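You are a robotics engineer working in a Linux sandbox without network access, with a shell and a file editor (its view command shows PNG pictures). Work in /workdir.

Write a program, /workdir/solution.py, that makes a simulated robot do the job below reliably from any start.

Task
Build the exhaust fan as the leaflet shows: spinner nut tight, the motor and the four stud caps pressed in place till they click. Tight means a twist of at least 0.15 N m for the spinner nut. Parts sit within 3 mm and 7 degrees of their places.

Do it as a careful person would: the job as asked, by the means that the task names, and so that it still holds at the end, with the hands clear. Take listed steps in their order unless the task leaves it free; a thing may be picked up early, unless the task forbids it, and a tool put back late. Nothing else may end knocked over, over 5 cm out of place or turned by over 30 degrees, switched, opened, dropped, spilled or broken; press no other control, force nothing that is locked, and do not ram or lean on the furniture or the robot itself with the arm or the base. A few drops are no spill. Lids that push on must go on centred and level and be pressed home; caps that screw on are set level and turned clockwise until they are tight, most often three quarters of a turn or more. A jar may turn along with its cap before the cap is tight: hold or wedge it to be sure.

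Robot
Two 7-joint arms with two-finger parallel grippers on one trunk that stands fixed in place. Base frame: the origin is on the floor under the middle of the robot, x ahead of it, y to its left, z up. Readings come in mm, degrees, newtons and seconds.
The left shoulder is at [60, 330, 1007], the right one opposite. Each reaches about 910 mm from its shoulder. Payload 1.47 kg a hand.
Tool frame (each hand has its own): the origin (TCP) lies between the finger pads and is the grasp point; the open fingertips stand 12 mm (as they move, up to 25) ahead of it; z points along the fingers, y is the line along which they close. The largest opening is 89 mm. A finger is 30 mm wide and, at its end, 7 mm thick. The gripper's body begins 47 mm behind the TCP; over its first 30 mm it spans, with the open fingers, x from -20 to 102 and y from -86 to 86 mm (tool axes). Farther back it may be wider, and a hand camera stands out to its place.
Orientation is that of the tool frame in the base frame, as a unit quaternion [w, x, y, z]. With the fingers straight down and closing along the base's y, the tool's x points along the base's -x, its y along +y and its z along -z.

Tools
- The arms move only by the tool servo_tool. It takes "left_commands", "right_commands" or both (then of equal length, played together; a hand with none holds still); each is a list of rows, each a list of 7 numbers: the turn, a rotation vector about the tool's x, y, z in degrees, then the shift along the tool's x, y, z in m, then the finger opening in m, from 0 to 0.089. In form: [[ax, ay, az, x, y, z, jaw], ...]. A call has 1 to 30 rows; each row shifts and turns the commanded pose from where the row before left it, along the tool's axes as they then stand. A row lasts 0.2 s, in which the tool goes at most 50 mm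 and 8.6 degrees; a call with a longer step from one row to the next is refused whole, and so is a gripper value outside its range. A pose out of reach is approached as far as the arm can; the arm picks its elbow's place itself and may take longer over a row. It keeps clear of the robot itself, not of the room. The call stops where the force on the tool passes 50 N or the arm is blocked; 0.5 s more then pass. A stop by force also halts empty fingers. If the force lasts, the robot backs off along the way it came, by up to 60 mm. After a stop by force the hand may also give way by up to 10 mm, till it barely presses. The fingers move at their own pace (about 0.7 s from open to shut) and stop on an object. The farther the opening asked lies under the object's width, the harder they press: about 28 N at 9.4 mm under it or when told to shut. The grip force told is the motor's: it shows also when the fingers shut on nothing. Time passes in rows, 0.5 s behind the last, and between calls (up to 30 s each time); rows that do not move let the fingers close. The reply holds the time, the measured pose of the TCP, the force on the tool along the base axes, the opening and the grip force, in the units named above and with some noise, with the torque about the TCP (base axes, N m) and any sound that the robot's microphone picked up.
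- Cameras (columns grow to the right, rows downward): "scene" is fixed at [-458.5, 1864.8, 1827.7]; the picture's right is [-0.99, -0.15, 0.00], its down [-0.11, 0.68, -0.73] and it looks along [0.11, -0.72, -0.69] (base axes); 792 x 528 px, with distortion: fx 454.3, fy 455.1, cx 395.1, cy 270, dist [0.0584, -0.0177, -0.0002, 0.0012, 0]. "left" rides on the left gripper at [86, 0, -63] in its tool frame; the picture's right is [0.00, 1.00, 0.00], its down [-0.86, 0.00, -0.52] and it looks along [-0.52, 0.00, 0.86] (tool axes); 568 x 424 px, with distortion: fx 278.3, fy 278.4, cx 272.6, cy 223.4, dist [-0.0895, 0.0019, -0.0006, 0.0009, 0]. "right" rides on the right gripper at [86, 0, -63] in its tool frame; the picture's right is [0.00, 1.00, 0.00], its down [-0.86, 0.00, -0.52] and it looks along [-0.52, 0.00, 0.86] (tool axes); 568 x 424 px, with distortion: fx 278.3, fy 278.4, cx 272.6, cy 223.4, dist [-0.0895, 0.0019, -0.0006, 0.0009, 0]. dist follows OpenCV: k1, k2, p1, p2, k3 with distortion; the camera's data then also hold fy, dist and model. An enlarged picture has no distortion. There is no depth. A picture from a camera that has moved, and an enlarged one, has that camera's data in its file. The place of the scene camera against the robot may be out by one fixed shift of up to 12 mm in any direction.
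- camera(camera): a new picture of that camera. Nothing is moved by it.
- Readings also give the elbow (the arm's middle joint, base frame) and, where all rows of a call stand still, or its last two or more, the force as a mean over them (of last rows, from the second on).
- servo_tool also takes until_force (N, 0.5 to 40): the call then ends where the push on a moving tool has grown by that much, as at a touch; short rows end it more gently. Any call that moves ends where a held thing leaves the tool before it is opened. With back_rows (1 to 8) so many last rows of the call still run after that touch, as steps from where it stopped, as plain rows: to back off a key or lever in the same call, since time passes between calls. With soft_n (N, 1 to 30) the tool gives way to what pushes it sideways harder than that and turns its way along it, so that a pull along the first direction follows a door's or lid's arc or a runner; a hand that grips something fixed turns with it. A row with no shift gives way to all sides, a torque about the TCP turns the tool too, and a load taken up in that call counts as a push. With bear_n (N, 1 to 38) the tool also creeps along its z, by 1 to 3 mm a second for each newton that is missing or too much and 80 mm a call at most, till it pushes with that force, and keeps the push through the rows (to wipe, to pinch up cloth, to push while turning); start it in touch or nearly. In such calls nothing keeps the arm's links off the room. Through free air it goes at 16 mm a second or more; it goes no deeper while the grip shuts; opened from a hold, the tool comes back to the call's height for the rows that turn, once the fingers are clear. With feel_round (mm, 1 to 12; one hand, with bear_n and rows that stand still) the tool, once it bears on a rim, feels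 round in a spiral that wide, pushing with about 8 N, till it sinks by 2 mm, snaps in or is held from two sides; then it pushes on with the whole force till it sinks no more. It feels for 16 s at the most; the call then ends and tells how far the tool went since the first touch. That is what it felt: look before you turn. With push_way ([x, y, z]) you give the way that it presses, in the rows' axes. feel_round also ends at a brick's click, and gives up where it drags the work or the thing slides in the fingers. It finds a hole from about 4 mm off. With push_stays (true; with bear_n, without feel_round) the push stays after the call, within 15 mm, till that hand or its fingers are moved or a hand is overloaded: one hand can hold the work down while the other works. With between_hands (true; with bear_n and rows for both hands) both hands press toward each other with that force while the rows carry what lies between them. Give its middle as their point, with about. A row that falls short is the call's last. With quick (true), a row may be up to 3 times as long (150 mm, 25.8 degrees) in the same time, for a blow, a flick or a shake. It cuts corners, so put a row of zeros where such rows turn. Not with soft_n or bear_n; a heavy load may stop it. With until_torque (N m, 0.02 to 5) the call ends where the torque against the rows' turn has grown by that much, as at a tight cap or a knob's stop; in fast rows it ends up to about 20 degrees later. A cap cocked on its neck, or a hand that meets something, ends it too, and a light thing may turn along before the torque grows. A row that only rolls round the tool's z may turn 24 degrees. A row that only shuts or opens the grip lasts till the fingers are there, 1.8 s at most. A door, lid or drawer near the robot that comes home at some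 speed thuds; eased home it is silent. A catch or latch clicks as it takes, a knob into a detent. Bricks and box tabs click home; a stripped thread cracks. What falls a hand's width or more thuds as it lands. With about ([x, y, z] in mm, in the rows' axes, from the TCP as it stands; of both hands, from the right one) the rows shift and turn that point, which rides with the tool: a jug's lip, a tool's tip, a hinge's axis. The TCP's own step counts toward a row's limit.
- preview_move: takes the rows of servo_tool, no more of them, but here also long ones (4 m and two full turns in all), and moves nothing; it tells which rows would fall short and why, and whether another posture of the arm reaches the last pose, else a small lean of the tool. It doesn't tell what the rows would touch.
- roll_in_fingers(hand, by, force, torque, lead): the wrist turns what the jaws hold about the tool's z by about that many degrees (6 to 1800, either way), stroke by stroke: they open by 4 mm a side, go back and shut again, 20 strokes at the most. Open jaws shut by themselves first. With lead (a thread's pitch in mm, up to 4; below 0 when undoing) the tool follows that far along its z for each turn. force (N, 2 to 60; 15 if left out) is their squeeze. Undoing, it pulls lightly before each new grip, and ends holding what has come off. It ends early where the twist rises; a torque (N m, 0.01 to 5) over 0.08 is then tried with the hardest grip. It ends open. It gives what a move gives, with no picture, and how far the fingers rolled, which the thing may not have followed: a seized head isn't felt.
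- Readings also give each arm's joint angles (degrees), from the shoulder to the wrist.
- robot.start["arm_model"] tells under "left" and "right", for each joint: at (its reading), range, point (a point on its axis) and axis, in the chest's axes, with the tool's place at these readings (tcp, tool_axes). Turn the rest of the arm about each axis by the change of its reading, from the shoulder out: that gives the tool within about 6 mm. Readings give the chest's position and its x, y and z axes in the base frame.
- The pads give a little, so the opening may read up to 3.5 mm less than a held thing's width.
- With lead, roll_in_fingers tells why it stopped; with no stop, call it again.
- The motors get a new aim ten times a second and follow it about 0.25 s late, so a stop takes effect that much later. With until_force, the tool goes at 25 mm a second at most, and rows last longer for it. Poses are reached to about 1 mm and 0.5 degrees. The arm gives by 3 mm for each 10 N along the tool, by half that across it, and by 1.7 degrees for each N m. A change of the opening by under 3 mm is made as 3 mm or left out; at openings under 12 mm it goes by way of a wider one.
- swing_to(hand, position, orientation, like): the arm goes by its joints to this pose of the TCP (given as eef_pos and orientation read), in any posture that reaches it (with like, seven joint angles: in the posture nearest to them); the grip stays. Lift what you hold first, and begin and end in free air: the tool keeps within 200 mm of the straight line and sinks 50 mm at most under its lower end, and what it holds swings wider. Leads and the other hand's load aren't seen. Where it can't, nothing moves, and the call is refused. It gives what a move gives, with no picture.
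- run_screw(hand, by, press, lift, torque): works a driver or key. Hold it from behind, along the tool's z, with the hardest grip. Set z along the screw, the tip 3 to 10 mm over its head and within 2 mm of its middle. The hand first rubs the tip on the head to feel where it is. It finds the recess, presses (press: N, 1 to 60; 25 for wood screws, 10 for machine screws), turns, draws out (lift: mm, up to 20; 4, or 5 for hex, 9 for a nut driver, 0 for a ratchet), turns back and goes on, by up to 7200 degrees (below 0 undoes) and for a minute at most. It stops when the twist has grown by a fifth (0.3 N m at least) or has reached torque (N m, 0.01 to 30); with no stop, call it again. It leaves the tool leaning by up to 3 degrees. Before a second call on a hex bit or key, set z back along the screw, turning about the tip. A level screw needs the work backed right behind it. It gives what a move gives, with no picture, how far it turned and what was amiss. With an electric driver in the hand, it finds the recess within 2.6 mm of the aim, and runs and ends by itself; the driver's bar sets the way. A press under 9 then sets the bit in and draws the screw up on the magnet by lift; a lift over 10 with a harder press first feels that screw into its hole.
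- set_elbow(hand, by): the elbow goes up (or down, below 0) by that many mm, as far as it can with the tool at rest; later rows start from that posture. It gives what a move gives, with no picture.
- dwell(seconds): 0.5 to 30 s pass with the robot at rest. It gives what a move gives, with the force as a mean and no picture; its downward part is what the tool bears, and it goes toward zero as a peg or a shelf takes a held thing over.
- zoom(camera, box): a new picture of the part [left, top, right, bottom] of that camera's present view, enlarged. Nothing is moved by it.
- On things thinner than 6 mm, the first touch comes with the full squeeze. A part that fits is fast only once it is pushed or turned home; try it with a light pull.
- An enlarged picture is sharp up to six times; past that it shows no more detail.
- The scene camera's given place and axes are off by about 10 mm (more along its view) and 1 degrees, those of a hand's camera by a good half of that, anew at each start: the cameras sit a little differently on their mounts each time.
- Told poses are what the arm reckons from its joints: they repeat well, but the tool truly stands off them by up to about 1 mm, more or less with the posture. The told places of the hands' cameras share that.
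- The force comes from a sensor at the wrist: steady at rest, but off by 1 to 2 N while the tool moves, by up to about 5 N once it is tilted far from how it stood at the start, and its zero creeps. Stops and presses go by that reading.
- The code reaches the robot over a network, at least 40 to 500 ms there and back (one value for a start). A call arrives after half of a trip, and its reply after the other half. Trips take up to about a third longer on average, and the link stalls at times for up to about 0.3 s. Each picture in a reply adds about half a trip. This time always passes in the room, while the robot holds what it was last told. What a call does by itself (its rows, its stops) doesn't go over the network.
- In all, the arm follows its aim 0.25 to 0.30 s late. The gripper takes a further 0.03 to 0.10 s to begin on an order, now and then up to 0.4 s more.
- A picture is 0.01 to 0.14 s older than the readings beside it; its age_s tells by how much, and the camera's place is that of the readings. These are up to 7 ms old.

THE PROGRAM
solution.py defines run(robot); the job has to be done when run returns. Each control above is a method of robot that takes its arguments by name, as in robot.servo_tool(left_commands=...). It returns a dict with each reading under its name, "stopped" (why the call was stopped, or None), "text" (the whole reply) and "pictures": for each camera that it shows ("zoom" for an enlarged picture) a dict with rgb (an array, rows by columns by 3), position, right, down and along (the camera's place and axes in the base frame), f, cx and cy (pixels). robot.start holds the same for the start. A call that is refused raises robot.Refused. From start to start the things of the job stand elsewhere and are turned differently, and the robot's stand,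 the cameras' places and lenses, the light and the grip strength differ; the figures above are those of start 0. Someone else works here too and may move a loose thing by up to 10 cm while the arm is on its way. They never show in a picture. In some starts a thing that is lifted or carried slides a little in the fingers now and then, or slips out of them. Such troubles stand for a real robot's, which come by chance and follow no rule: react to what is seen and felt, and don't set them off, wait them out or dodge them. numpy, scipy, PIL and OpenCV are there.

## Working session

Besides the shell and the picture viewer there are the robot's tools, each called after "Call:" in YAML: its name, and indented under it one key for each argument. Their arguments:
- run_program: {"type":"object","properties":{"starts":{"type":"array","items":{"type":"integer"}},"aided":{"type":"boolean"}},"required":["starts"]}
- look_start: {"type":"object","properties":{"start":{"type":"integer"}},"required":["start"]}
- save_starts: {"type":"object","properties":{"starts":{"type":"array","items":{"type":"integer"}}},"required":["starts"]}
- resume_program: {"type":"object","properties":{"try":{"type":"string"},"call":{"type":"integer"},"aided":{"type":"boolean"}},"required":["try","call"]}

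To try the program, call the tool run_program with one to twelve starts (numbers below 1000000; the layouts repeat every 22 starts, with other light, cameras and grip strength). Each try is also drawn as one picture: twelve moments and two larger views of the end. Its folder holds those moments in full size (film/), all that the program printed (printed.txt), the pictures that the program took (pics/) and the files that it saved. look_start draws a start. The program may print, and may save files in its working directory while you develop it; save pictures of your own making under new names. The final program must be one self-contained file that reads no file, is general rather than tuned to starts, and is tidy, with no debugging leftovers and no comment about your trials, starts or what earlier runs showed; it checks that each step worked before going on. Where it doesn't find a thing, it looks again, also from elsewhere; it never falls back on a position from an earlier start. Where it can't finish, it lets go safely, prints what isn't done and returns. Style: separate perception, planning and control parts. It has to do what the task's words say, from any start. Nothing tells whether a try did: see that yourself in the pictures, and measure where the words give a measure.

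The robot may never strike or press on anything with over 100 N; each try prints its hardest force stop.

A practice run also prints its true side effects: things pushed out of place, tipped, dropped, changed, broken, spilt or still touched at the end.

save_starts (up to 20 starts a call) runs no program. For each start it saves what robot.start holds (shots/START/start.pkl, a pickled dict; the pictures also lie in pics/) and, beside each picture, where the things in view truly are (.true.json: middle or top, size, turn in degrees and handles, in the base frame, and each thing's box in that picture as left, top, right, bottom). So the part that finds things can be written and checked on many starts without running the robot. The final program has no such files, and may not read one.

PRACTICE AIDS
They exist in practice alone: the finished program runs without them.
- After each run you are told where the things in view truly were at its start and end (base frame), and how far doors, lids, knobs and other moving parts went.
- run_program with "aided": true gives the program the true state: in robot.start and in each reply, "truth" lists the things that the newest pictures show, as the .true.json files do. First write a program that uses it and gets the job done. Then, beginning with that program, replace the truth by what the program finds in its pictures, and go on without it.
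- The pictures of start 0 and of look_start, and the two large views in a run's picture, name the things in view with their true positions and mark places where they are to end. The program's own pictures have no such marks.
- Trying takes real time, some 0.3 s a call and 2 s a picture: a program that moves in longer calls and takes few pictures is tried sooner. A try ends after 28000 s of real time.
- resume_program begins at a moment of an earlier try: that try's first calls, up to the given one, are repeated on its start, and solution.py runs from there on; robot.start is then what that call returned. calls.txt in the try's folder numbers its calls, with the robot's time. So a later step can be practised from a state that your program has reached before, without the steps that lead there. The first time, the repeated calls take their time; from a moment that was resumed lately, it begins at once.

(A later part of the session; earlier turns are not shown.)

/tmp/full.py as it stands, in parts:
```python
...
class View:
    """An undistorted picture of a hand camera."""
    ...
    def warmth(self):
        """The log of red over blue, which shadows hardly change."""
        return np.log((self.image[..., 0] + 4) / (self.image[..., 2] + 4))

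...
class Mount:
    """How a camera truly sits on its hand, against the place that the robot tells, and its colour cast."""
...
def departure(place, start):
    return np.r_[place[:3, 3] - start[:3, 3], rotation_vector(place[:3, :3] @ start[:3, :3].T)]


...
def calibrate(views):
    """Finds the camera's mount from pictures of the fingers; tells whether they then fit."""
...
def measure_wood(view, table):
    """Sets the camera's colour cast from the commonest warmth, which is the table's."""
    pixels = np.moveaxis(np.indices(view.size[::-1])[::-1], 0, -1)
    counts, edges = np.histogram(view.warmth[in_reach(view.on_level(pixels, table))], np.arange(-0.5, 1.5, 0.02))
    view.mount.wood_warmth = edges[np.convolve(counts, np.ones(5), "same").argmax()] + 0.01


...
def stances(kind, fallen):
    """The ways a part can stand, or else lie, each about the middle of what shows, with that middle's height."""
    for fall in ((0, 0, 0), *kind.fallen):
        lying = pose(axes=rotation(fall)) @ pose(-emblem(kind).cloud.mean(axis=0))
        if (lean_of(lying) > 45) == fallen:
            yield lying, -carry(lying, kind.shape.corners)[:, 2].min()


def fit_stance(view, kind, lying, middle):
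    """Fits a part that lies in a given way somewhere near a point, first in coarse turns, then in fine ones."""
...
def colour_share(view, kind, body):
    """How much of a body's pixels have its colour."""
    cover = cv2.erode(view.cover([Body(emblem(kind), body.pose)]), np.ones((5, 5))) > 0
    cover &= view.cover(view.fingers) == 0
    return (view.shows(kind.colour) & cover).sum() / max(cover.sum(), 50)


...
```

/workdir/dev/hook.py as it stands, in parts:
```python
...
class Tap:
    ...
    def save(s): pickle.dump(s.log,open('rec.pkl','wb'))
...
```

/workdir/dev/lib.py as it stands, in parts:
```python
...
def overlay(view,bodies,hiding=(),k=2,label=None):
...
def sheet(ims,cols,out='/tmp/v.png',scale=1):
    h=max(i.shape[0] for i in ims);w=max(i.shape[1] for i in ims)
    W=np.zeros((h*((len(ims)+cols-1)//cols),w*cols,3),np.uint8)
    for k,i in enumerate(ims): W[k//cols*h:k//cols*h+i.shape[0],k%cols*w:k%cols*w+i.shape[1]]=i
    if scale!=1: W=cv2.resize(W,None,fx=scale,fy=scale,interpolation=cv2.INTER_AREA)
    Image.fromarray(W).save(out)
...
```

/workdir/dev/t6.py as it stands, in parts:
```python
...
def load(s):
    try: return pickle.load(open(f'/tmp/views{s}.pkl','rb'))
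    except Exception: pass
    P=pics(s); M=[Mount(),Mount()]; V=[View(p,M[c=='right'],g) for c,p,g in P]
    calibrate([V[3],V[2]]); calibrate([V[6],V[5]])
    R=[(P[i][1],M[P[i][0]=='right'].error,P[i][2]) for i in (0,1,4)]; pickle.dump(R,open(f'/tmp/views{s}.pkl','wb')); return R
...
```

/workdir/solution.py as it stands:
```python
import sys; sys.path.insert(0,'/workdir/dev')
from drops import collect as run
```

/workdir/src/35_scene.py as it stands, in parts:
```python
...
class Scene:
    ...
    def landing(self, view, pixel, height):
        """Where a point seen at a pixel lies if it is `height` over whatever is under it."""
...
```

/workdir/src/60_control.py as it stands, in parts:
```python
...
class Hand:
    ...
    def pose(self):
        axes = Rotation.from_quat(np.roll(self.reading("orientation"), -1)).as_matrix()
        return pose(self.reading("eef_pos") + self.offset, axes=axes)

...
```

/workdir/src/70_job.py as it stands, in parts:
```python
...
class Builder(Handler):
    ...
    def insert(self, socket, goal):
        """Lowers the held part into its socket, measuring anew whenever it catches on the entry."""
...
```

```bash
cd /workdir; cat dev/hook.py; cat dev/drops.py; cat dev/off.py; cat dev/st.py; cat dev/lg.sh; df -h /workdir /tmp | cat; ls runs | tail -20
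```

```text
"""dev: logging hooks round the real code"""
import lib
from lib import *
np.set_printoptions(suppress=True,linewidth=200)
LOG=open('log.txt','w'); N=[0]; CALLS=[0]
def log(*a): print(*a,file=LOG,flush=True)
class Tap:
    def __init__(s,robot,first=0):
        s._r=robot; s.start=robot.start; s.Refused=robot.Refused; s.log=[('start',{},dict(robot.start))]; CALLS[0]=first
    def __getattr__(s,name):
        f=getattr(s._r,name)
        def call(**kw):
            r=f(**kw); CALLS[0]+=1
            s.log.append((name,kw,{k:v for k,v in r.items() if name=='zoom' or k!='pictures'}))
            if name!='zoom':
                sd=kw.get('hand') or ('left' if 'left_commands' in kw else 'right'); rows=kw.get(sd+'_commands',[])
                T=pose(r[sd+'_eef_pos'],axes=Rotation.from_quat(np.roll(r[sd+'_orientation'],-1)).as_matrix())
                extra=[l for l in r['text'].split('\n') if l.strip() and not l.startswith(('left_','right_','clock','chest','left j','right j','stops so far'))]
                log(f"{CALLS[0]:4d} {r['clock']:6.1f} {sd[0]} {name[:5]}{len(rows):2d}",{k:v for k,v in kw.items() if 'comm' not in k and k!='hand'} or '',r[sd+'_eef_pos'],'h%.1f t%.1f'%(heading_of(T),180-lean_of(T)),'F',r[sd+'_wrist_force'],'M',r[sd+'_moment'],'g',r[sd+'_finger_gap'],' | '.join(dict.fromkeys(extra))[:300])
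            return r
        return call
    def save(s): pickle.dump(s.log,open('rec.pkl','wb'))
NAMES={id(k.shape):k.name.split()[-1] for k in (FRAME,MOTOR,HUB,VANE,NUT,GUARD,CAP)}
def keep(v,bodies,hiding=(),label=''):
    Image.fromarray(overlay(v,bodies,hiding,k=1,label=f'{CALLS[0]} {label} '+' '.join('%.2f'%b.support for b in bodies))).save(f'o{CALLS[0]:04d}_{N[0]:03d}_{label}.jpg',quality=88); N[0]+=1
_register,_refine=lib.register,lib.refine; DEPTH=[0]
def report(view,body,hiding,who):
    n=NAMES.get(id(body.shape),'?')
    log(f'       SEE {who} {n} {body.support:.2f}',body.pose[:3,3].round(2).tolist(),'yaw %.1f lean %.1f'%(yaw_of(body.pose),lean_of(body.pose)),'d',departure(body.pose,body.prior).round(1).tolist()); keep(view,[body],hiding,who+'_'+n)
def register(view,body,radius,variants=(np.eye(4),),hiding=()):
    DEPTH[0]+=1; r=_register(view,body,radius,variants,hiding); DEPTH[0]-=1
    report(view,r,hiding,sys._getframe(1).f_code.co_name.replace('sight_','')); return r
_identify=lib.identify
def identify(view,pixel,kinds,scene,fallen):
    t=time.time(); m,p=_identify(view,pixel,kinds,scene,fallen)
    if p: log('       MERIT %.2f'%m,'fallen'*fallen)
    if p: b=Body(p.shape,p.pose,(.1,.1,.1,.1,.1,.1)); _refine([(view,[b],[])],(2.5,)); report(view,b,[],'identify')
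    else: log('       SEE identify nothing',[k.name for k in kinds],view.on_level(pixel,750).round(0)); keep(view,[],label='nothing')
    return m,p
lib.register,lib.identify=register,identify
KINDS={'exhaust fan frame':FRAME,'blade hub':HUB,'orange fan vane':VANE,'wire guard':GUARD,'square motor':MOTOR,'spinner nut':NUT,'stud cap':CAP}
def truth_scene(scene,start):
    T=list({(t['name'],*t['centre']):t for f in glob.glob(f'/workdir/shots/{start}/pics/*.true.json') for t in json.load(open(f))['things']}.values()); scene.table=740.; rims=[]
    for t in T:
        P=pose([*t['centre'][:2],744],t['yaw'])
        if t['name'] in KINDS:
            k=KINDS[t['name']]
            if k is VANE: P=P@pose([-24,0,0])
            if k is FRAME: P[2,3]=740
            scene.parts.append(Part(k,P))
        else:
            if 'tray' in t['name']: scene.chart.trays.append(np.float32(carry(P,oblong(t['size'][0]/2-2,t['size'][1]/2-2,0))[:,:2]))
    C=scene.chart.CELLS; scene.chart.bare[:]=(cKDTree(scene.obstacles()[:,:2]).query(C)[0]>4)&(C[...,0]>484)&np.array([[scene.chart.floor_at(c)==0 for c in r] for r in C])
def checkpoint(B,name):
    h=B.left; h.play([h.row()]); K=list(KINDS.values())
    d=dict(call=CALLS[0],hands=[(vars(h.mount),h.offset,h.opening,h.aim) for h in B.hands.values()],table=B.scene.table,chart=vars(B.scene.chart),
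           parts=[(K.index(p.kind),p.local,None if p.host is None else B.scene.parts.index(p.host),None if p.socket is None else SOCKETS.index(p.socket),(p.checked,p.fast,p.efforts,p.faulty)) for p in B.scene.parts],
           start={k:B.left.robot.start[k] for k in ('pictures','arm_model')})
    pickle.dump(d,open(f'cp_{CALLS[0]}.pkl','wb')); log('CHECKPOINT',name,CALLS[0])
def restore(robot,path):
    d=pickle.load(open(path,'rb')); robot.start.update(d['start']); tap=Tap(robot,d['call']); B=Builder(tap); K=list(KINDS.values())
    for h,(m,o,op,sa) in zip(B.hands.values(),d['hands']): vars(h.mount).update(m); h.offset,h.opening,h.aim=o,op,sa
    B.scene.table=d['table']; vars(B.scene.chart).update(d['chart']); B.scene.parts=[Part(K[p[0]],p[1]) for p in d['parts']]
    for p,(_,_,h,s,f) in zip(B.scene.parts,d['parts']):
        if h is not None: p.host=B.scene.parts[h]
        if s is not None: p.socket=SOCKETS[s]
        p.checked,p.fast,p.efforts,p.faulty=f
    return B
def _wrap(name,before=None,after=None):
    f=getattr(Builder,name)
    def g(self,*a):
        if before: before(self,*a)
        try: r=f(self,*a)
        except Setback as e: log('SETBACK in',name,e); raise
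        if after: after(self,r,*a)
        return r
    setattr(Builder,name,g)
def _cp(B,socket):
    p=B.scene.occupant(socket)
    if not(p and p.checked): checkpoint(B,socket.name)
_wrap('complete',_cp); _wrap('survey',lambda B:checkpoint(B,'survey'),lambda B,r:log('SURVEYED table %.1f missing'%B.scene.table,[k.name for k in B.scene.missing()],'trays',len(B.scene.chart.trays)))
_wrap('inspect',None,lambda B,r,p:log('INSPECTED',p.kind.name,r if r is None else round(r,1)))
_wrap('pick',lambda B,h,p,t:log('PICK',h.side,p.kind.name,p.position.round(0),'lean %.0f cost %.1f tilt %.0f'%(lean_of(p.pose),t.cost,180-lean_of(t.hold)),t.grip.floor,t.grip.centre))
_check=Load.check
def check(self):
    f=sys._getframe(1)
    if f.f_code.co_name=='insert':
        v=f.f_locals; h=self.hand; e=rotation(-UP*heading_of(h.pose))@(h.position-v['home'][:3,3])+v['nudge']*[1,-1,1]
        log('INSERT',v['socket'].name,'in' if e[2]<v['socket'].caught else 'MISS','ahead %.2f left %.2f up %.1f'%tuple(e),'heading %.0f'%heading_of(h.pose))
    _check(self)
Load.check=check
def main(robot):
    tap=Tap(robot)
    try: lib.run(tap)
    finally: tap.save()
def resume(robot,path,survey=False):
    B=restore(robot,path); B.prepare=lambda h:None; real=B.survey
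    if not survey: B.survey=lambda:setattr(B,'survey',real)
    try: B.build(); B.free_hands(); print('not done:',B.unfinished())
    finally: B.left.robot.save()
def truth(B,names,side='left'):
    r=B.left.robot.zoom(camera=side,box=[0,0,568,424]); B.left.robot.log[-1]=('zoomT',{},r if False else dict(B.left.reply))
    return {t['name']:t for t in r.get('truth',[]) if t['name'] in names}
def tshow(B,*names):
    T=truth(B,names); log('       TRUE',*[(n.split()[-1],t['centre'],t.get('yaw'),t.get('tilt')) for n,t in T.items()]); return T
"""dev: lets parts go in mid-carry, to practise what follows a slip"""
import hook,lib
from hook import *
class Dropper:
    def __init__(s,B):
        s.B=B; s.left=None; s.dropped=None
        for h in B.hands.values(): s.wrap(h)
    def wrap(s,h):
        real=h.play
        def play(rows,**o):
            L=s.B.load
            if s.left is None or o or L is None or L.hand is not h or h.opening>0: return real(rows,**o)
            for i,r in enumerate(rows):
                s.left-=1000*np.linalg.norm(r[3:6])
                if s.left<=0:
                    s.left=None; rows=[list(r) for r in rows[:i+2]]; rows+=[[0.]*7]*(i+2-len(rows)); rows=[list(r) for r in rows]
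                    for r in rows[i:]: r[6]=(h.gap+5)/1000
                    real(rows+[rows[-1][:0]+[0.]*6+[rows[-1][6]]]); real([[0.]*7]); h.reply['stopped']='the held thing left the tool'; h.aim=None
                    s.dropped=L.part; log('DROP',L.part.kind.name,h.side,h.position.round(0)); return False
            return real(rows,**o)
        h.play=play
NAME={v:k for k,v in KINDS.items()}
def things(B,side): return []
def collect(robot):
    tap=Tap(robot); B=Builder(tap); rng=np.random.default_rng(int(abs(robot.start['left_eef_pos'][0]*977+robot.start['right_eef_pos'][1]*131)))
    try:
        for h in B.hands.values(): B.prepare(h)
        B.survey(); D=Dropper(B); S=B.scene; real=int(rng.choice([0,0,1,3,4,5,6])); out=[]
        for n,socket in enumerate(SOCKETS):
            try:
                if n<real or (socket.kind is GUARD and rng.random()<.7 and real>1): B.complete(socket); continue
                B.draw_near(); before=[t for t in things(B,'left')]
                part,side,tr=choose_part(S,socket); goal=socket_pose(S,socket)
                if side=='right' and rng.random()<.55:
                    B.pick(B.right,part,tr); B.put_down(tr.goal); part,side,tr=choose_part(S,socket)
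                B.pick(B.hands[side],part,tr)
                end=shifted(tr.goal,UP*(20 if side=='right' else socket.entry+10))
                D.left=rng.uniform(.15,1)*(flat_distance(part.position,end[:3,3])+100)
                try: B.take_across(end); D.left=0.; B.load.hand.lift(1); raise Setback('x')
                except Setback: pass
                at=B.load.hand.position; B.free_hands(); S.parts.remove(part)
                if socket.kind in (MOTOR,HUB): part.host,part.socket,part.local=S.first(socket.host),socket,socket.place; S.parts.append(part)
                sd='left' if at[1]>-60 else 'right'; y=float(np.clip(at[1]+rng.uniform(-80,80),-400,500)); B.overlook(sd,y); h=B.hands[sd]
                h.look(carry(pose([680,y,S.table]),oblong(180,220,0))); wide=CALLS[0]
                T=[t for t in tap.log[-1][2].get('truth',[]) if t['name']==NAME[socket.kind]]
                known=[p.corners.mean(0) for p in S.parts if p.kind is socket.kind and not(p is part)]+[np.array(o['truth']['centre']) for o in out if o['kind']==socket.kind.name]
                T=[t for t in T if all(np.linalg.norm(k-t['centre'])>14 for k in known)]
                if not T: log('LOST',socket.name); continue
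                t=min(T,key=lambda t:flat_distance(t['centre'],at)); v=h.look([t['centre']],125 if socket.kind is GUARD else 55); keep(v,[],label='drop')
                checkpoint(B,'dropped'); out.append(dict(kind=socket.kind.name,truth=t,wide=wide,close=CALLS[0]-1,cp=CALLS[0],at=at))
                log('LANDED',socket.kind.name,t['centre'],'tilt',t['tilt'],t['foot_top_z'],'from',at.round(0))
            except Setback as e: log('SKIP',socket.name,e); B.free_hands()
    finally: tap.save(); pickle.dump(out,open('drops.pkl','wb'))
"""dev: offline access to a run"""
import os,sys; sys.path.insert(0,'/workdir/dev')
from lib import *
np.set_printoptions(suppress=True,linewidth=200,precision=2)
K=[FRAME,HUB,VANE,GUARD,MOTOR,NUT,CAP]
class Run:
    def __init__(s,name):
        s.dir=glob.glob(f'/workdir/runs/{name}*')[0]; s.L=pickle.load(open(s.dir+'/rec.pkl','rb'))
        s.cps=sorted(int(f.split('_')[-1][:-4]) for f in glob.glob(s.dir+'/cp_*.pkl'))
        first=[l for l in open(s.dir+'/log.txt') if l[:4].strip().isdigit()][0]; n=next(i for i,e in enumerate(s.L) if i and e[0]!='zoom'); s.first=int(first[:4])-n
    def cp(s,call): return pickle.load(open(f'{s.dir}/cp_{call}.pkl','rb'))
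    def scene(s,call):
        d=s.cp(call); S=Scene(); S.table=d['table']; vars(S.chart).update(d['chart']); S.parts=[Part(K[p[0]],p[1]) for p in d['parts']]
        for p,(_,_,h,k,f) in zip(S.parts,d['parts']):
            if h is not None: p.host=S.parts[h]
            if k is not None: p.socket=SOCKETS[k]
            p.checked,p.fast,p.efforts,p.faulty=f[:4]
        return S
    def view(s,call):
        n,kw,r=s.L[call-s.first]; assert n=='zoom',n; side=kw['camera']; m=Mount(); vars(m).update(s.cp(s.cps[-1])['hands'][side=='right'][0])
        gap=next(e[2][side+'_finger_gap'] for e in s.L[call-s.first::-1] if side+'_finger_gap' in e[2])
        return View(r['pictures']['zoom'],m,gap)
"""dev: one-screen summary of runs"""
import sys,glob,re
for d in sorted(sum([glob.glob(f'/workdir/runs/{a}*') for a in sys.argv[1:]],[])):
    out=[]; n=0; low=[]
    for l in open(d+'/log.txt'):
        if l[:4].strip().isdigit():
            n=int(l[:4])
            m=re.search(r"'until_force': (\d\d)",l)
            if 'heard' in l: out.append('[%s%s]'%(re.search(r'heard: ([^|]*)',l).group(1).strip()[:24],' '+m.group(1) if m else ''))
            if 'passed its limit' in l or 'blocked' in l: out.append(f'!!STOP@{n}')
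            if 'leav' in l or 'left the' in l: out.append(f'!!LEFT@{n}')
            if ' roll_' in l and 'N m' in l: out.append('{'+','.join(re.findall(r'([\d.]+) N m',l))+'}')
        elif l.startswith('CHECKPOINT'): out.append('\n  '*(l.split()[1] in('survey','spinner','motor') or 'vane 1' in l)+'| '+''.join(l.split()[1:-1]).replace('stud','').replace('spinner','')+'@'+l.split()[-1])
        elif l.startswith('INSERT'): out.append('ok' if ' in ' in l else 'MISS')
        elif l.startswith('INSPECTED'): out.append(l.split()[-1])
        elif l.startswith('PICK'): out.append(l.split()[1][0].upper())
        elif l.startswith('SETBACK') and 'in complete' in l or 'SETBACK in survey' in l: out.append(f'<<{n} '+l.split(' ',3)[3].strip()+'>>')
        elif l.startswith('SURVEYED') and '[]' not in l: out.append(l[l.index('missing'):].strip())
        elif ' SEE ' in l and 'nothing' not in l:
            w=l.split(); s=float(w[3])
            if s<0.62: low.append(f'{w[1][:8]}.{w[2]}@{n}:{s}')
    print(d.split('/')[-1],' '.join(out)); print('   low:',' '.join(low[:14]),len(low))
#!/bin/bash
# usage: lg.sh run from to  -> condensed log
sed -e 's/stopped in row/STOP/; s/(\(left\|right\) hand): the force on the tool changed by as much as was asked.*//; s/ servo/ s/; s/until_force/uf/' /workdir/runs/$1*/log.txt | awk -v a=${2:-0} -v b=${3:-99999} '{ if ($1 ~ /^[0-9]+$/) n=$1; if (n>=a && n<=b) print }' | if [ -z "$4" ]; then grep -v " s.*F \[-\?[0-3]\.., -\?[0-3]\.., -\?[0-3]\..\].* g [0-9.]* $"; else cat; fi | cut -c1-${W:-200}
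Filesystem      Size  Used Avail Use% Mounted on
/dev/vda        252G  8.2G   73G  11% /
/dev/vda        252G  8.2G   73G  11% /
026_start6
026_start7
026_start8
026_start9
027_start11
027_start12
027_start13
027_start15
027_start16
027_start17
027_start19
027_start20
027_start21
027_start22
028_start1
028_start20
028_start21
028_start3
028_start4
028_start8
```

```bash
cd /workdir; cat src/*.py > solution.py; python -m pyflakes solution.py; wc solution.py; cp solution.py /workdir/dev/fallback_v1.py
```

```text
 1833  9808 84881 solution.py
python3.13: No module named pyflakes
```

Call:
run_program:
  starts: [34,39,38]

```text
start 34: the program ran to its end; ended at 904 s after 561 calls; force stops 0; side effects: none; picture: runs/029_start34/film.png
truly, at the start (base frame, mm): exhaust fan frame middle [705.0, 153.0, 762.0], turned -92.0 degrees; blade hub middle [790.0, -152.0, 755.0], turned -89.0 degrees; orange fan vane middle [597.0, -59.0, 753.0], turned -89.0 degrees; orange fan vane middle [599.0, -159.0, 753.0], turned -89.0 degrees; orange fan vane middle [659.0, -58.0, 753.0], turned -89.0 degrees; orange fan vane middle [661.0, -158.0, 753.0], turned -89.0 degrees; orange fan vane middle [721.0, -57.0, 753.0], turned -89.0 degrees; wire guard middle [724.0, 411.0, 776.0], turned -95.0 degrees; square motor middle [789.0, -46.0, 772.0], turned -89.0 degrees; spinner nut middle [722.0, -153.0, 753.0], turned -89.0 degrees; stud cap middle [599.0, 497.0, 751.0], turned -95.0 degrees; stud cap middle [595.0, 447.0, 751.0], turned -95.0 degrees; stud cap middle [591.0, 397.0, 751.0], turned -95.0 degrees; stud cap middle [586.0, 348.0, 751.0], turned -95.0 degrees; guard tray middle [692.0, 414.0, 746.0], turned -95.0 degrees
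truly, at the end (base frame, mm): exhaust fan frame middle [705.0, 154.0, 762.0], turned -92.0 degrees; blade hub middle [705.0, 153.0, 780.0], turned -91.0 degrees; orange fan vane middle [704.0, 111.0, 782.0], turned -91.0 degrees; orange fan vane middle [731.0, 188.0, 782.0], turned 53.0 degrees; orange fan vane middle [746.0, 139.0, 782.0], turned -19.0 degrees; orange fan vane middle [664.0, 141.0, 782.0], turned -163.0 degrees; orange fan vane middle [681.0, 189.0, 782.0], turned 125.0 degrees; wire guard middle [706.0, 154.0, 798.0], turned -92.0 degrees; square motor middle [705.0, 154.0, 772.0], turned -92.0 degrees; spinner nut middle [705.0, 154.0, 800.0], turned -68.0 degrees; stud cap middle [625.0, 80.0, 776.0], turned -79.0 degrees; stud cap middle [631.0, 233.0, 776.0], turned -140.0 degrees; stud cap middle [785.0, 228.0, 776.0], turned -60.0 degrees; stud cap middle [779.0, 74.0, 776.0], turned -166.0 degrees; guard tray middle [692.0, 414.0, 746.0], turned -95.0 degrees; vane tray middle [697.0, -106.0, 747.0], turned -89.0 degrees
The fan is built.

start 39: the program ran to its end; ended at 1027 s after 617 calls; force stops 0; side effects: none; picture: runs/029_start39/film.png
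truly, at the start (base frame, mm): exhaust fan frame middle [699.0, 30.0, 762.0], turned -86.0 degrees; blade hub middle [782.0, -290.0, 755.0], turned -90.0 degrees; orange fan vane middle [590.0, -195.0, 753.0], turned -90.0 degrees; orange fan vane middle [590.0, -295.0, 753.0], turned -90.0 degrees; orange fan vane middle [652.0, -194.0, 753.0], turned -90.0 degrees; orange fan vane middle [652.0, -294.0, 753.0], turned -90.0 degrees; orange fan vane middle [714.0, -194.0, 753.0], turned -90.0 degrees; wire guard middle [740.0, 280.0, 776.0], turned -95.0 degrees; square motor middle [782.0, -184.0, 772.0], turned -90.0 degrees; spinner nut middle [714.0, -291.0, 753.0], turned -90.0 degrees; stud cap middle [615.0, 366.0, 751.0], turned -95.0 degrees; stud cap middle [611.0, 316.0, 751.0], turned -95.0 degrees; stud cap middle [607.0, 266.0, 751.0], turned -95.0 degrees; stud cap middle [603.0, 216.0, 751.0], turned -95.0 degrees; vane tray middle [690.0, -243.0, 747.0], turned -90.0 degrees
truly, at the end (base frame, mm): exhaust fan frame middle [669.0, 38.0, 762.0], turned -87.0 degrees; blade hub middle [670.0, 37.0, 780.0], turned -89.0 degrees; orange fan vane middle [671.0, -6.0, 782.0], turned -88.0 degrees; orange fan vane middle [694.0, 73.0, 782.0], turned 56.0 degrees; orange fan vane middle [711.0, 25.0, 782.0], turned -16.0 degrees; orange fan vane middle [629.0, 23.0, 782.0], turned -160.0 degrees; orange fan vane middle [643.0, 71.0, 782.0], turned 128.0 degrees; wire guard middle [670.0, 37.0, 798.0], turned -87.0 degrees; square motor middle [669.0, 38.0, 772.0], turned -87.0 degrees; spinner nut middle [669.0, 38.0, 800.0], turned -84.0 degrees; stud cap middle [597.0, -43.0, 776.0], turned -65.0 degrees; stud cap middle [742.0, 119.0, 776.0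], turned -57.0 degrees; stud cap middle [750.0, -35.0, 776.0], turned -102.0 degrees; stud cap middle [589.0, 110.0, 776.0], turned -107.0 degrees; guard tray middle [708.0, 283.0, 746.0], turned -95.0 degrees; vane tray middle [690.0, -244.0, 747.0], turned -90.0 degrees
The fan is built.

start 38: the program ran to its end; ended at 1081 s after 720 calls; force stops 0; side effects: none; picture: runs/029_start38/film.png
truly, at the start (base frame, mm): exhaust fan frame middle [724.0, 23.0, 762.0], turned -81.0 degrees; blade hub middle [780.0, -304.0, 755.0], turned -96.0 degrees; orange fan vane middle [599.0, -189.0, 753.0], turned -96.0 degrees; orange fan vane middle [589.0, -289.0, 753.0], turned -96.0 degrees; orange fan vane middle [660.0, -195.0, 753.0], turned -96.0 degrees; orange fan vane middle [650.0, -295.0, 753.0], turned -96.0 degrees; orange fan vane middle [722.0, -202.0, 753.0], turned -96.0 degrees; wire guard middle [722.0, 275.0, 776.0], turned -90.0 degrees; square motor middle [790.0, -199.0, 772.0], turned -96.0 degrees; spinner nut middle [712.0, -298.0, 753.0], turned -96.0 degrees; stud cap middle [590.0, 350.0, 751.0], turned -90.0 degrees; stud cap middle [590.0, 300.0, 751.0], turned -90.0 degrees; stud cap middle [590.0, 250.0, 751.0], turned -90.0 degrees; stud cap middle [590.0, 200.0, 751.0], turned -90.0 degrees; vane tray middle [693.0, -247.0, 747.0], turned -96.0 degrees; guard tray middle [690.0, 275.0, 746.0], turned -90.0 degrees
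truly, at the end (base frame, mm): exhaust fan frame middle [679.0, 29.0, 762.0], turned -81.0 degrees; blade hub middle [679.0, 29.0, 780.0], turned -83.0 degrees; orange fan vane middle [685.0, -13.0, 782.0], turned -83.0 degrees; orange fan vane middle [700.0, 67.0, 782.0], turned 61.0 degrees; orange fan vane middle [722.0, 21.0, 782.0], turned -11.0 degrees; orange fan vane middle [640.0, 11.0, 782.0], turned -155.0 degrees; orange fan vane middle [650.0, 60.0, 782.0], turned 133.0 degrees; wire guard middle [679.0, 30.0, 798.0], turned -81.0 degrees; square motor middle [679.0, 29.0, 772.0], turned -81.0 degrees; spinner nut middle [679.0, 29.0, 800.0], turned -62.0 degrees; stud cap middle [768.0, -34.0, 776.0], turned -137.0 degrees; stud cap middle [742.0, 118.0, 776.0], turned -51.0 degrees; stud cap middle [590.0, 93.0, 776.0], turned -99.0 degrees; stud cap middle [616.0, -59.0, 776.0], turned -34.0 degrees; guard tray middle [690.0, 275.0, 746.0], turned -90.0 degrees; vane tray middle [693.0, -248.0, 747.0], turned -96.0 degrees
Looking again: the left hand did not get there: stopped in row 7 (left hand): the held thing left the tool; the commanded pose is now the measured one.
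The fan is built.
```

```bash
cd /workdir; grep -n "left the tool" -B6 -A3 runs/029_start38/calls.txt | cut -c1-220 | head -40; ls runs/029_start38 runs/029_start38/pics | head -20; grep -c . runs/029_start38/calls.txt; grep -l "left the" runs/*/log.txt runs/*/calls.txt 2>/dev/null
```

```text
runs/029_start38:
calls.txt
film
film.png
pics
printed.txt
solution.py

runs/029_start38/pics:
000_left.json
000_left.png
000_right.json
000_right.png
000_scene.json
000_scene.png
006_zoom.json
006_zoom.png
009_zoom.json
009_zoom.png
015_zoom.json
720
runs/018_start0/log.txt
runs/027_start19/log.txt
```

```bash
cd /workdir; awk '{print substr($0,1,150)}' runs/029_start38/calls.txt | sed -n '1,5p'; grep -n "stop\|left the\|leave" runs/029_start38/calls.txt | cut -c1-160 | head; python - <<'E'
import json,glob
import numpy as np
for f in sorted(glob.glob('/workdir/runs/029_start38/pics/*_zoom.json')):
    d=json.load(open(f)); p=d.get('position') or d
    n=int(f.split('/')[-1][:3])
    if d.get('position',[0,0,0])[2]>1030: print(n,np.round(d['position']),end=' | ')
E
```

```text
1 3.7 s swing_to
2 4.5 s servo_tool
3 5.8 s servo_tool
4 6.6 s servo_tool
5 6.7 s zoom
6 [ 720.  358. 1049.] | 9 [ 720.  358. 1049.] | 15 [ 721. -356. 1049.] | 19 [ 721. -356. 1049.] | 21 [ 670.  101. 1050.] | 22 [ 670.  101. 1050.] | 25 [ 671.  361. 1051.] | 27 [ 671.  360. 1051.] | 28 [ 671.  360. 1051.] | 29 [ 671.  360. 1051.] | 31 [ 671.  360. 1051.] | 32 [ 671.  360. 1051.] | 33 [ 671.  360. 1051.] | 35 [ 671.  360. 1051.] | 40 [ 671. -180. 1050.] | 42 [ 671. -181. 1050.] | 43 [ 671. -181. 1050.] | 44 [ 671. -181. 1050.] | 45 [ 671. -181. 1050.] | 46 [ 671. -181. 1050.] | 47 [ 671. -181. 1050.] | 48 [ 671. -181. 1050.] | 50 [ 671. -181. 1050.] | 51 [ 671. -181. 1050.] | 52 [ 671. -181. 1050.] | 54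 [ 671. -181. 1050.] | 111 [ 670.   99. 1048.] | 112 [ 670.   99. 1049.] | 115 [ 672.  361. 1049.] | 117 [ 672.  361. 1049.] | 118 [ 672.  361. 1049.] | 119 [ 672.  361. 1049.] | 120 [ 672.  361. 1049.] | 121 [ 672.  361. 1049.] | 122 [ 672.  361. 1049.] | 124 [ 672.  361. 1049.] | 129 [ 669. -179. 1051.] | 131 [ 670. -180. 1051.] | 132 [ 670. -180. 1051.] | 133 [ 670. -180. 1051.] | 134 [ 670. -180. 1051.] | 135 [ 670. -180. 1051.] | 136 [ 670. -180. 1051.] | 138 [ 670. -180. 1051.] | 139 [ 670. -180. 1051.] | 140 [ 670. -180. 1051.] | 141 [ 670. -180. 1051.] | 142 [ 670. -180. 1051.] | 144 [ 670. -180. 1051.] | 145 [ 670. -180. 1051.] | 146 [ 670. -180. 1051.] | 148 [ 670. -180. 1051.] | 149 [ 670. -180. 1051.] | 153 [ 670.  101. 1050.] | 156 [ 670.   99. 1050.] | 157 [ 670.   99. 1050.] | 158 [ 670.   99. 1050.] | 159 [ 670.   99. 1050.] | 161 [ 670.   99. 1050.] | 162 [ 670.   99. 1050.] | 163 [ 670.   99. 1050.] | 164 [ 670.   99. 1050.] | 169 [ 671.  -42. 1050.] | 171 [ 670.  -42. 1050.] | 172 [ 670.  -42. 1050.] | 173 [ 670.  -42. 1050.] | 175 [ 670.  -42. 1050.] | 176 [ 670.  -42. 1050.] | 180 [ 670.  230. 1050.] | 183 [ 670.  230. 1050.] | 184 [ 670.  230. 1050.] | 186 [ 670.  230. 1050.] | 187 [ 670.  230. 1050.] | 191 [ 670. -401. 1051.] | 193 [ 670. -401. 1051.] | 194 [ 670. -401. 1051.] | 196 [ 670. -401. 1051.] | 
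```

```bash
cd /workdir; cat dev/pics.py | head -30; ls runs/029_start38/pics | sed -n '1,400p' | grep png | tr '\n' ' ' | cut -c1-1800; sed -n 95,112p runs/029_start38/calls.txt | tr '\n' ';'
```

```text
"""dev: sheet of overlays: run:lo:hi[:pattern] ..."""
import sys,glob
from PIL import Image
cols,sc=int(sys.argv[1]),float(sys.argv[2]); F=[]
for a in sys.argv[3:]:
    r,lo,hi,*p=a.split(':'); F+=[f for f in sorted(glob.glob(f'/workdir/runs/{r}/o*.jpg')) if int(lo)<=int(f.split('/')[-1][1:5])<=int(hi) and (not p or p[0] in f)]
w,h=int(568*sc),int(424*sc); W=Image.new('RGB',(w*cols,h*((len(F)+cols-1)//cols)))
for k,f in enumerate(F): W.paste(Image.open(f).resize((w,h),Image.LANCZOS),(k%cols*w,k//cols*h))
W.save('/tmp/v.png'); print(len(F))
000_left.png 000_right.png 000_scene.png 006_zoom.png 009_zoom.png 015_zoom.png 019_zoom.png 021_zoom.png 022_zoom.png 025_zoom.png 027_zoom.png 028_zoom.png 029_zoom.png 031_zoom.png 032_zoom.png 033_zoom.png 035_zoom.png 040_zoom.png 042_zoom.png 043_zoom.png 044_zoom.png 045_zoom.png 046_zoom.png 047_zoom.png 048_zoom.png 050_zoom.png 051_zoom.png 052_zoom.png 054_zoom.png 072_zoom.png 077_zoom.png 079_zoom.png 087_zoom.png 099_zoom.png 101_zoom.png 111_zoom.png 112_zoom.png 115_zoom.png 117_zoom.png 118_zoom.png 119_zoom.png 120_zoom.png 121_zoom.png 122_zoom.png 124_zoom.png 129_zoom.png 131_zoom.png 132_zoom.png 133_zoom.png 134_zoom.png 135_zoom.png 136_zoom.png 138_zoom.png 139_zoom.png 140_zoom.png 141_zoom.png 142_zoom.png 144_zoom.png 145_zoom.png 146_zoom.png 148_zoom.png 149_zoom.png 153_zoom.png 156_zoom.png 157_zoom.png 158_zoom.png 159_zoom.png 161_zoom.png 162_zoom.png 163_zoom.png 164_zoom.png 169_zoom.png 171_zoom.png 172_zoom.png 173_zoom.png 175_zoom.png 176_zoom.png 180_zoom.png 183_zoom.png 184_zoom.png 186_zoom.png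 187_zoom.png 191_zoom.png 193_zoom.png 194_zoom.png 196_zoom.png 202_zoom.png 204_zoom.png 211_zoom.png 212_zoom.png 223_zoom.png 239_zoom.png 244_zoom.png 246_zoom.png 252_zoom.png 261_zoom.png 264_zoom.png 269_zoom.png 270_zoom.png 278_zoom.png 279_zoom.png 291_zoom.png 295_zoom.png 297_zoom.png 304_zoom.png 313_zoom.png 315_zoom.png 321_zoom.png 322_zoom.png 333_zoom.png 337_zoom.png 339_zoom.png 346_zoom.png 355_zoom.png 357_zoom.png 363_zoom.png 364_zoom.png 376_zoom.png 377_zoom.png 387_zoom.png 392_zoom.png 394_zoom.png 400_zoom.png 410_zoom.png 412_zoom.png 418_zoom.png 419_zoom.png 430_zoom.png 434_zoom.png 436_zoom.png 442_zoom.png 451_zoom.png 453_zoom.png 459_zoom.png 460_zoom.png 471_zoom.png 482_zoom.png 489_zoom.png 491_
95 122.8 s zoom;96 123.7 s servo_tool;97 123.8 s zoom;98 123.9 s zoom;99 125.7 s zoom;100 125.9 s zoom;101 126.1 s zoom;102 126.3 s zoom;103 128.3 s servo_tool;104 128.4 s zoom;105 129.3 s servo_tool;106 130.4 s servo_tool;107 132.1 s servo_tool;108 132.2 s zoom;109 133.2 s servo_tool;110 133.2 s zoom;111 133.4 s zoom;112 134.2 s zoom;
```

```bash
cd /workdir; python - <<'E'
from PIL import Image
ns=[77,79,87,99,101,111,129,153,169,202,204,211]
W=Image.new('RGB',(4*426,3*318))
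for k,n in enumerate(ns): W.paste(Image.open(f'/workdir/runs/029_start38/pics/{n:03d}_zoom.png').resize((426,318)),(k%4*426,k//4*318))
W.save('/tmp/v.png')
E
```

```text
(no output)
```

View /tmp/v.png

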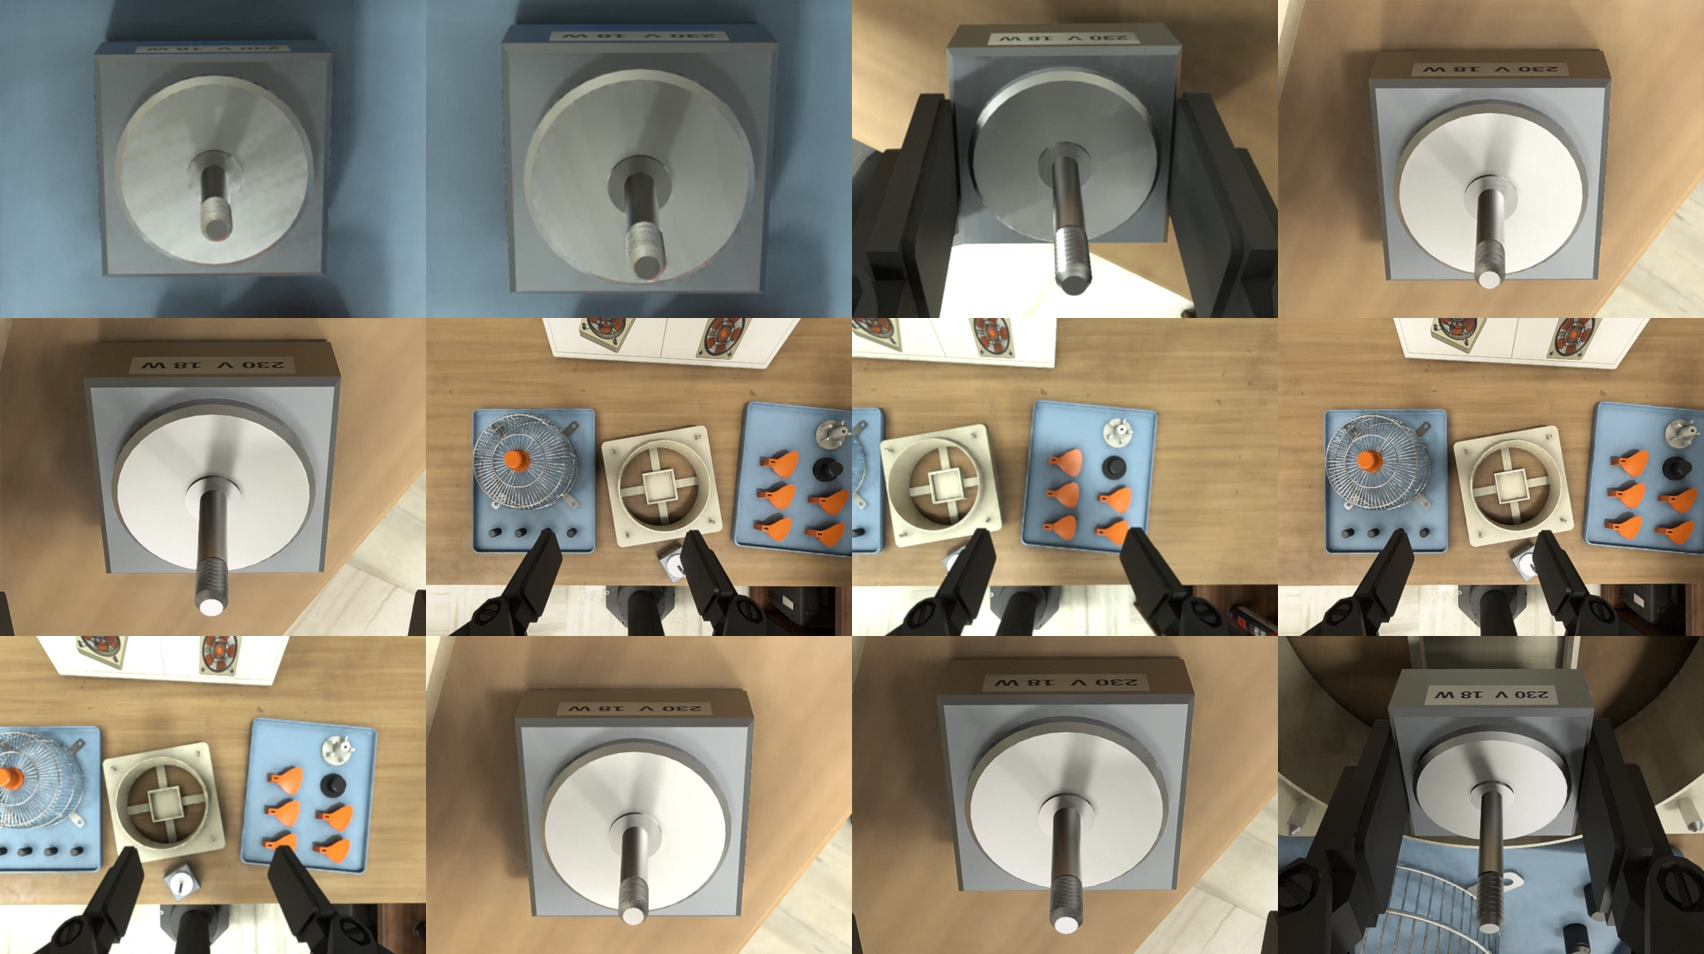

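```bash
cd /workdir; python - <<'E'
from PIL import Image,ImageDraw
import glob
ns=[n for n in sorted(int(f.split('/')[-1][:3]) for f in glob.glob('/workdir/runs/029_start38/pics/*_zoom.png')) if 131<=n<=196]
W=Image.new('RGB',(8*227,((len(ns)+7)//8)*170))
for k,n in enumerate(ns):
    im=Image.open(f'/workdir/runs/029_start38/pics/{n:03d}_zoom.png').resize((227,170)); ImageDraw.Draw(im).text((3,3),str(n),fill=(255,0,0)); W.paste(im,(k%8*227,k//8*170))
W.save('/tmp/v.png')
E
```

```text
(no output)
```

View /tmp/v.png

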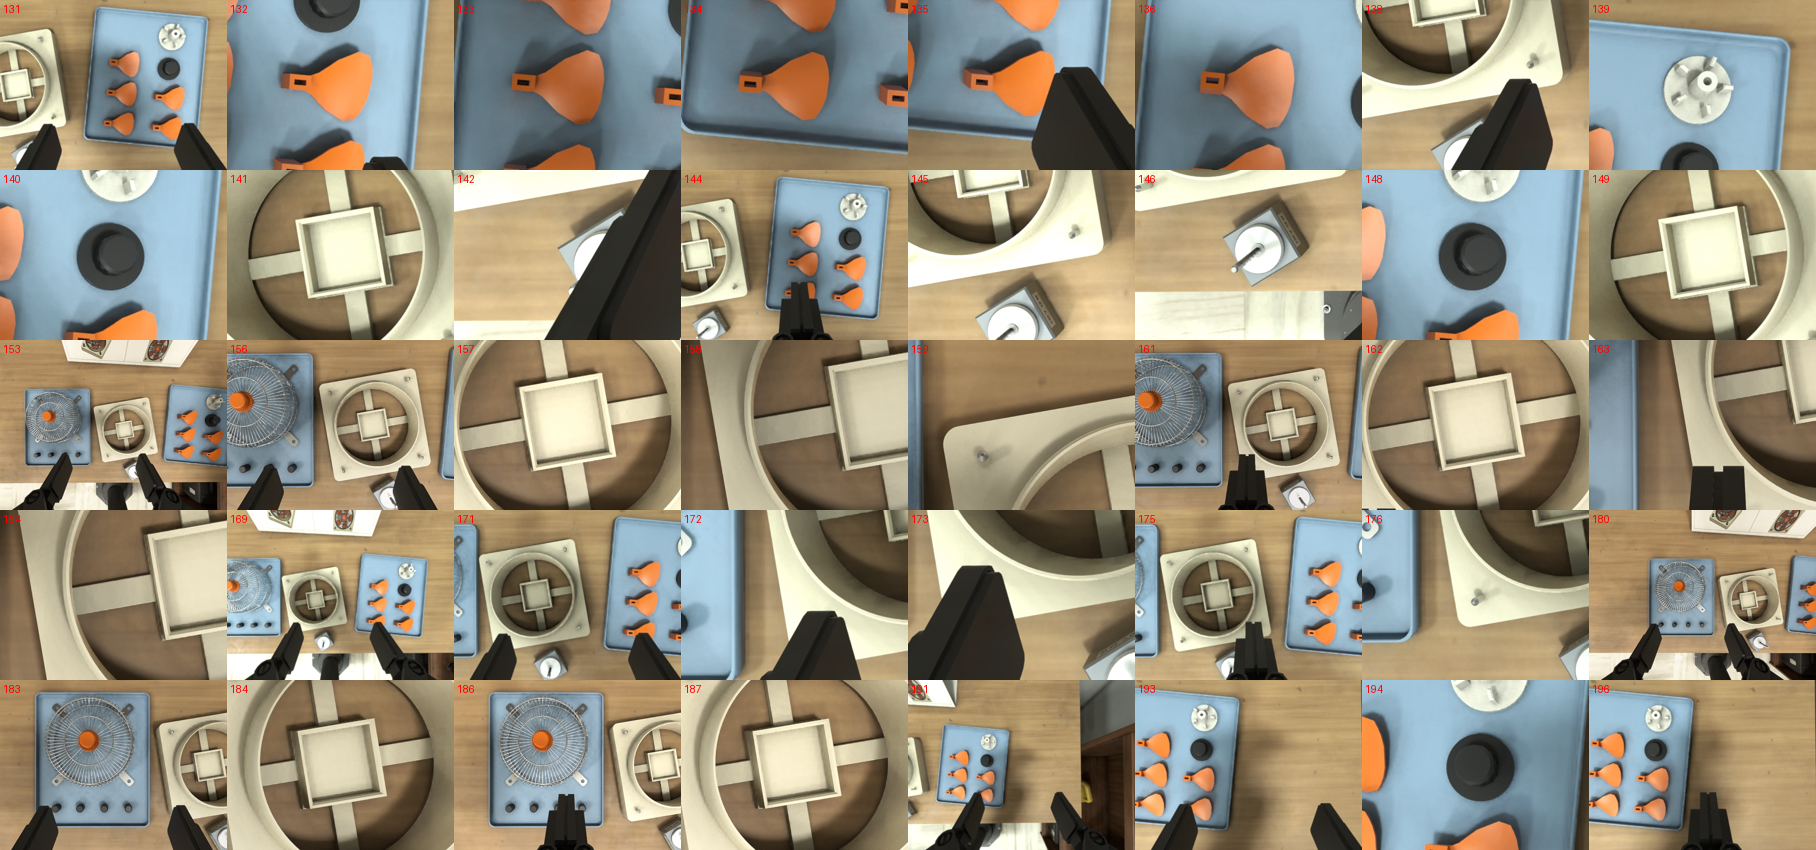

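```bash
cd /workdir; cat dev/lib.py | head -40; cat runs/029_start38/pics/140_zoom.json; cat dev/evid.py | head -40
```

```text
"""dev: loads the src pieces into one namespace, with recording and drawing helpers"""
import glob,pickle,sys,os,time,json
from PIL import Image
SRC=''.join(open(f).read() for f in sorted(glob.glob('/workdir/src/*.py')))
open('/tmp/built_%d.py'%os.getuid(),'w').write(SRC)
exec(compile(SRC,'/tmp/built_%d.py'%os.getuid(),'exec'))
def overlay(view,bodies,hiding=(),k=2,label=None):
    im=cv2.resize(view.rgb,None,fx=k,fy=k,interpolation=cv2.INTER_CUBIC).copy()
    for b in bodies:
        o=Outline(view,b,[x for x in (*bodies,*hiding) if x is not b])
        if len(o.index)==0: continue
        off,cl=o.match(2.5)
        for p,a,c in zip(o.pixels,off,cl):
            col=(0,255,0) if abs(a)<1.5 and c>.4 else (255,0,255)
            cv2.circle(im,(int(((p[0]+.5)*k-.5)*16),int(((p[1]+.5)*k-.5)*16)),9*k,col,-1,cv2.LINE_AA,4)
    if label: cv2.putText(im,label,(4,14*k),0,.45*k,(255,255,0),k)
    return im
def sheet(ims,cols,out='/tmp/v.png',scale=1):
    h=max(i.shape[0] for i in ims);w=max(i.shape[1] for i in ims)
    W=np.zeros((h*((len(ims)+cols-1)//cols),w*cols,3),np.uint8)
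    for k,i in enumerate(ims): W[k//cols*h:k//cols*h+i.shape[0],k%cols*w:k%cols*w+i.shape[1]]=i
    if scale!=1: W=cv2.resize(W,None,fx=scale,fy=scale,interpolation=cv2.INTER_AREA)
    Image.fromarray(W).save(out)
class Recorder:
    def __init__(s,robot):
        s._r=robot; s.start=robot.start; s.Refused=robot.Refused; s.log=[('start',{},dict(robot.start))]
    def __getattr__(s,name):
        f=getattr(s._r,name)
        def call(**kw):
            r=f(**kw); s.log.append((name,kw,dict(r))); return r
        return call
    def save(s): pickle.dump(s.log,open('rec.pkl','wb'))
def fmt(T): return f'{T[:3,3].round(2).tolist()} rv{rotation_vector(T).round(1).tolist()}'
def show(h,tag=''):
    r=h.reply; s=h.side
    extra=[l for l in r['text'].split('\n') if not (l.startswith(('left_','right_','clock','chest','left j','right j')))]
    print(f'{tag:10s}',r['clock'],s[0],h.position.round(1).tolist(),'h%.1f'%heading_of(h.pose),'t%.1f'%(180-lean_of(h.pose)),'F',r[s+'_wrist_force'],'M',r[s+'_moment'],'gap',h.gap,r[s+'_grip_force'],' | '.join(dict.fromkeys(extra))[:330])
{"position": [669.5, -180.0, 1050.6], "right": [-0.0009, -1.0, 0.0013], "down": [-1.0, 0.0009, -0.0015], "along": [0.0015, -0.0013, -1.0], "f": 1044.1, "cx": -147.9, "cy": 358.1, "age_s": 0.04}"""dev: identify on stored calls, against the truth"""
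from off import *
D=pickle.load(open(sys.argv[1]+'.ev','rb')); R=None; from collections import defaultdict; G=defaultdict(list)
for d,truth,t,rows in D:
    if R is None or not R.dir.endswith(d['run']): R=Run(d['run'])
    v=R.view(d['call']); S=Scene(); S.table=d['table']; S.chart.trays=d['trays']; S.parts=[Part(K[k],p) for k,p in d['parts'] if K[k] is FRAME]
    m,p=identify(v,d['pixel'],[K[k] for k in d['kinds']],S,False)
    G[(truth,p and p.kind.name)].append((round(m,2),d['run'][9:],d['call'],p and round(lean_of(p.pose))))
for k,v in G.items(): print(k,len(v),[(float(a),b,c,e) for a,b,c,e in sorted(v)[:3]],'max lean',max(e[3] or 0 for e in v))
```

```bash
cd /workdir; cat > dev/raw.py <<'E'
"""dev: offline access to a run of the plain program (pictures only)"""
import os,sys; sys.path.insert(0,'/workdir/dev')
from lib import *
np.set_printoptions(suppress=True,linewidth=200,precision=2)
def pic(run,n):
    d=json.load(open(f'/workdir/runs/{run}/pics/{n:03d}_zoom.json')); d['rgb']=np.array(Image.open(f'/workdir/runs/{run}/pics/{n:03d}_zoom.png').convert('RGB')); return d
def mount(run,a,b,wide):
    m=Mount(); ok=calibrate([View(pic(run,a),m,30),View(pic(run,b),m,80)]); measure_wood(View(pic(run,wide),m,88.7),740); return m
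E
cat > /tmp/t.py <<'E'
from raw import *
r='029_start38'; m=mount(r,15,19,40); print(m.error,m.wood_warmth)
S=Scene(); S.table=740.
ims=[]
for n,g in ((51,88.7),(52,88.7),(140,88.7),(148,0),(194,88.7)):
    v=View(pic(r,n),m,g); S.chart.add(View(pic(r,40),m,88.7),740)
    px=v.size/2
    for lying,h in stances(NUT,False):
        b=fit_stance(v,NUT,lying,S.landing(v,px,h)); print(n,'%.2f'%b.support,'%.2f'%colour_share(v,NUT,b),departure(b.pose,b.prior),b.pose[:3,3])
        cover=v.cover([b])>0; print('   warmth',np.percentile(v.warmth[cover]-m.wood_warmth,[5,25,50,75,95]),v.rgb[cover].mean(0))
        ims.append(overlay(v,[b],k=1))
sheet(ims,3)
E
cd dev; python /tmp/t.py 2>&1 | tail -20 || true; PYTHONPATH=/workdir/dev python /tmp/t.py
```

```text
Traceback (most recent call last):
  File "/tmp/t.py", line 1, in <module>
    from raw import *
ModuleNotFoundError: No module named 'raw'Traceback (most recent call last):
  File "/tmp/t.py", line 1, in <module>
    from raw import *
  File "/workdir/dev/raw.py", line 3, in <module>
    from lib import *
  File "/workdir/dev/lib.py", line 6, in <module>
    exec(compile(SRC,'/tmp/built_%d.py'%os.getuid(),'exec'))
    ~~~~^^^^^^^^^^^^^^^^^^^^^^^^^^^^^^^^^^^^^^^^^^^^^^^^^^^^
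  File "/tmp/built_1000.py", line 17, in <module>
    import cv2
ModuleNotFoundError: No module named 'cv2'
```

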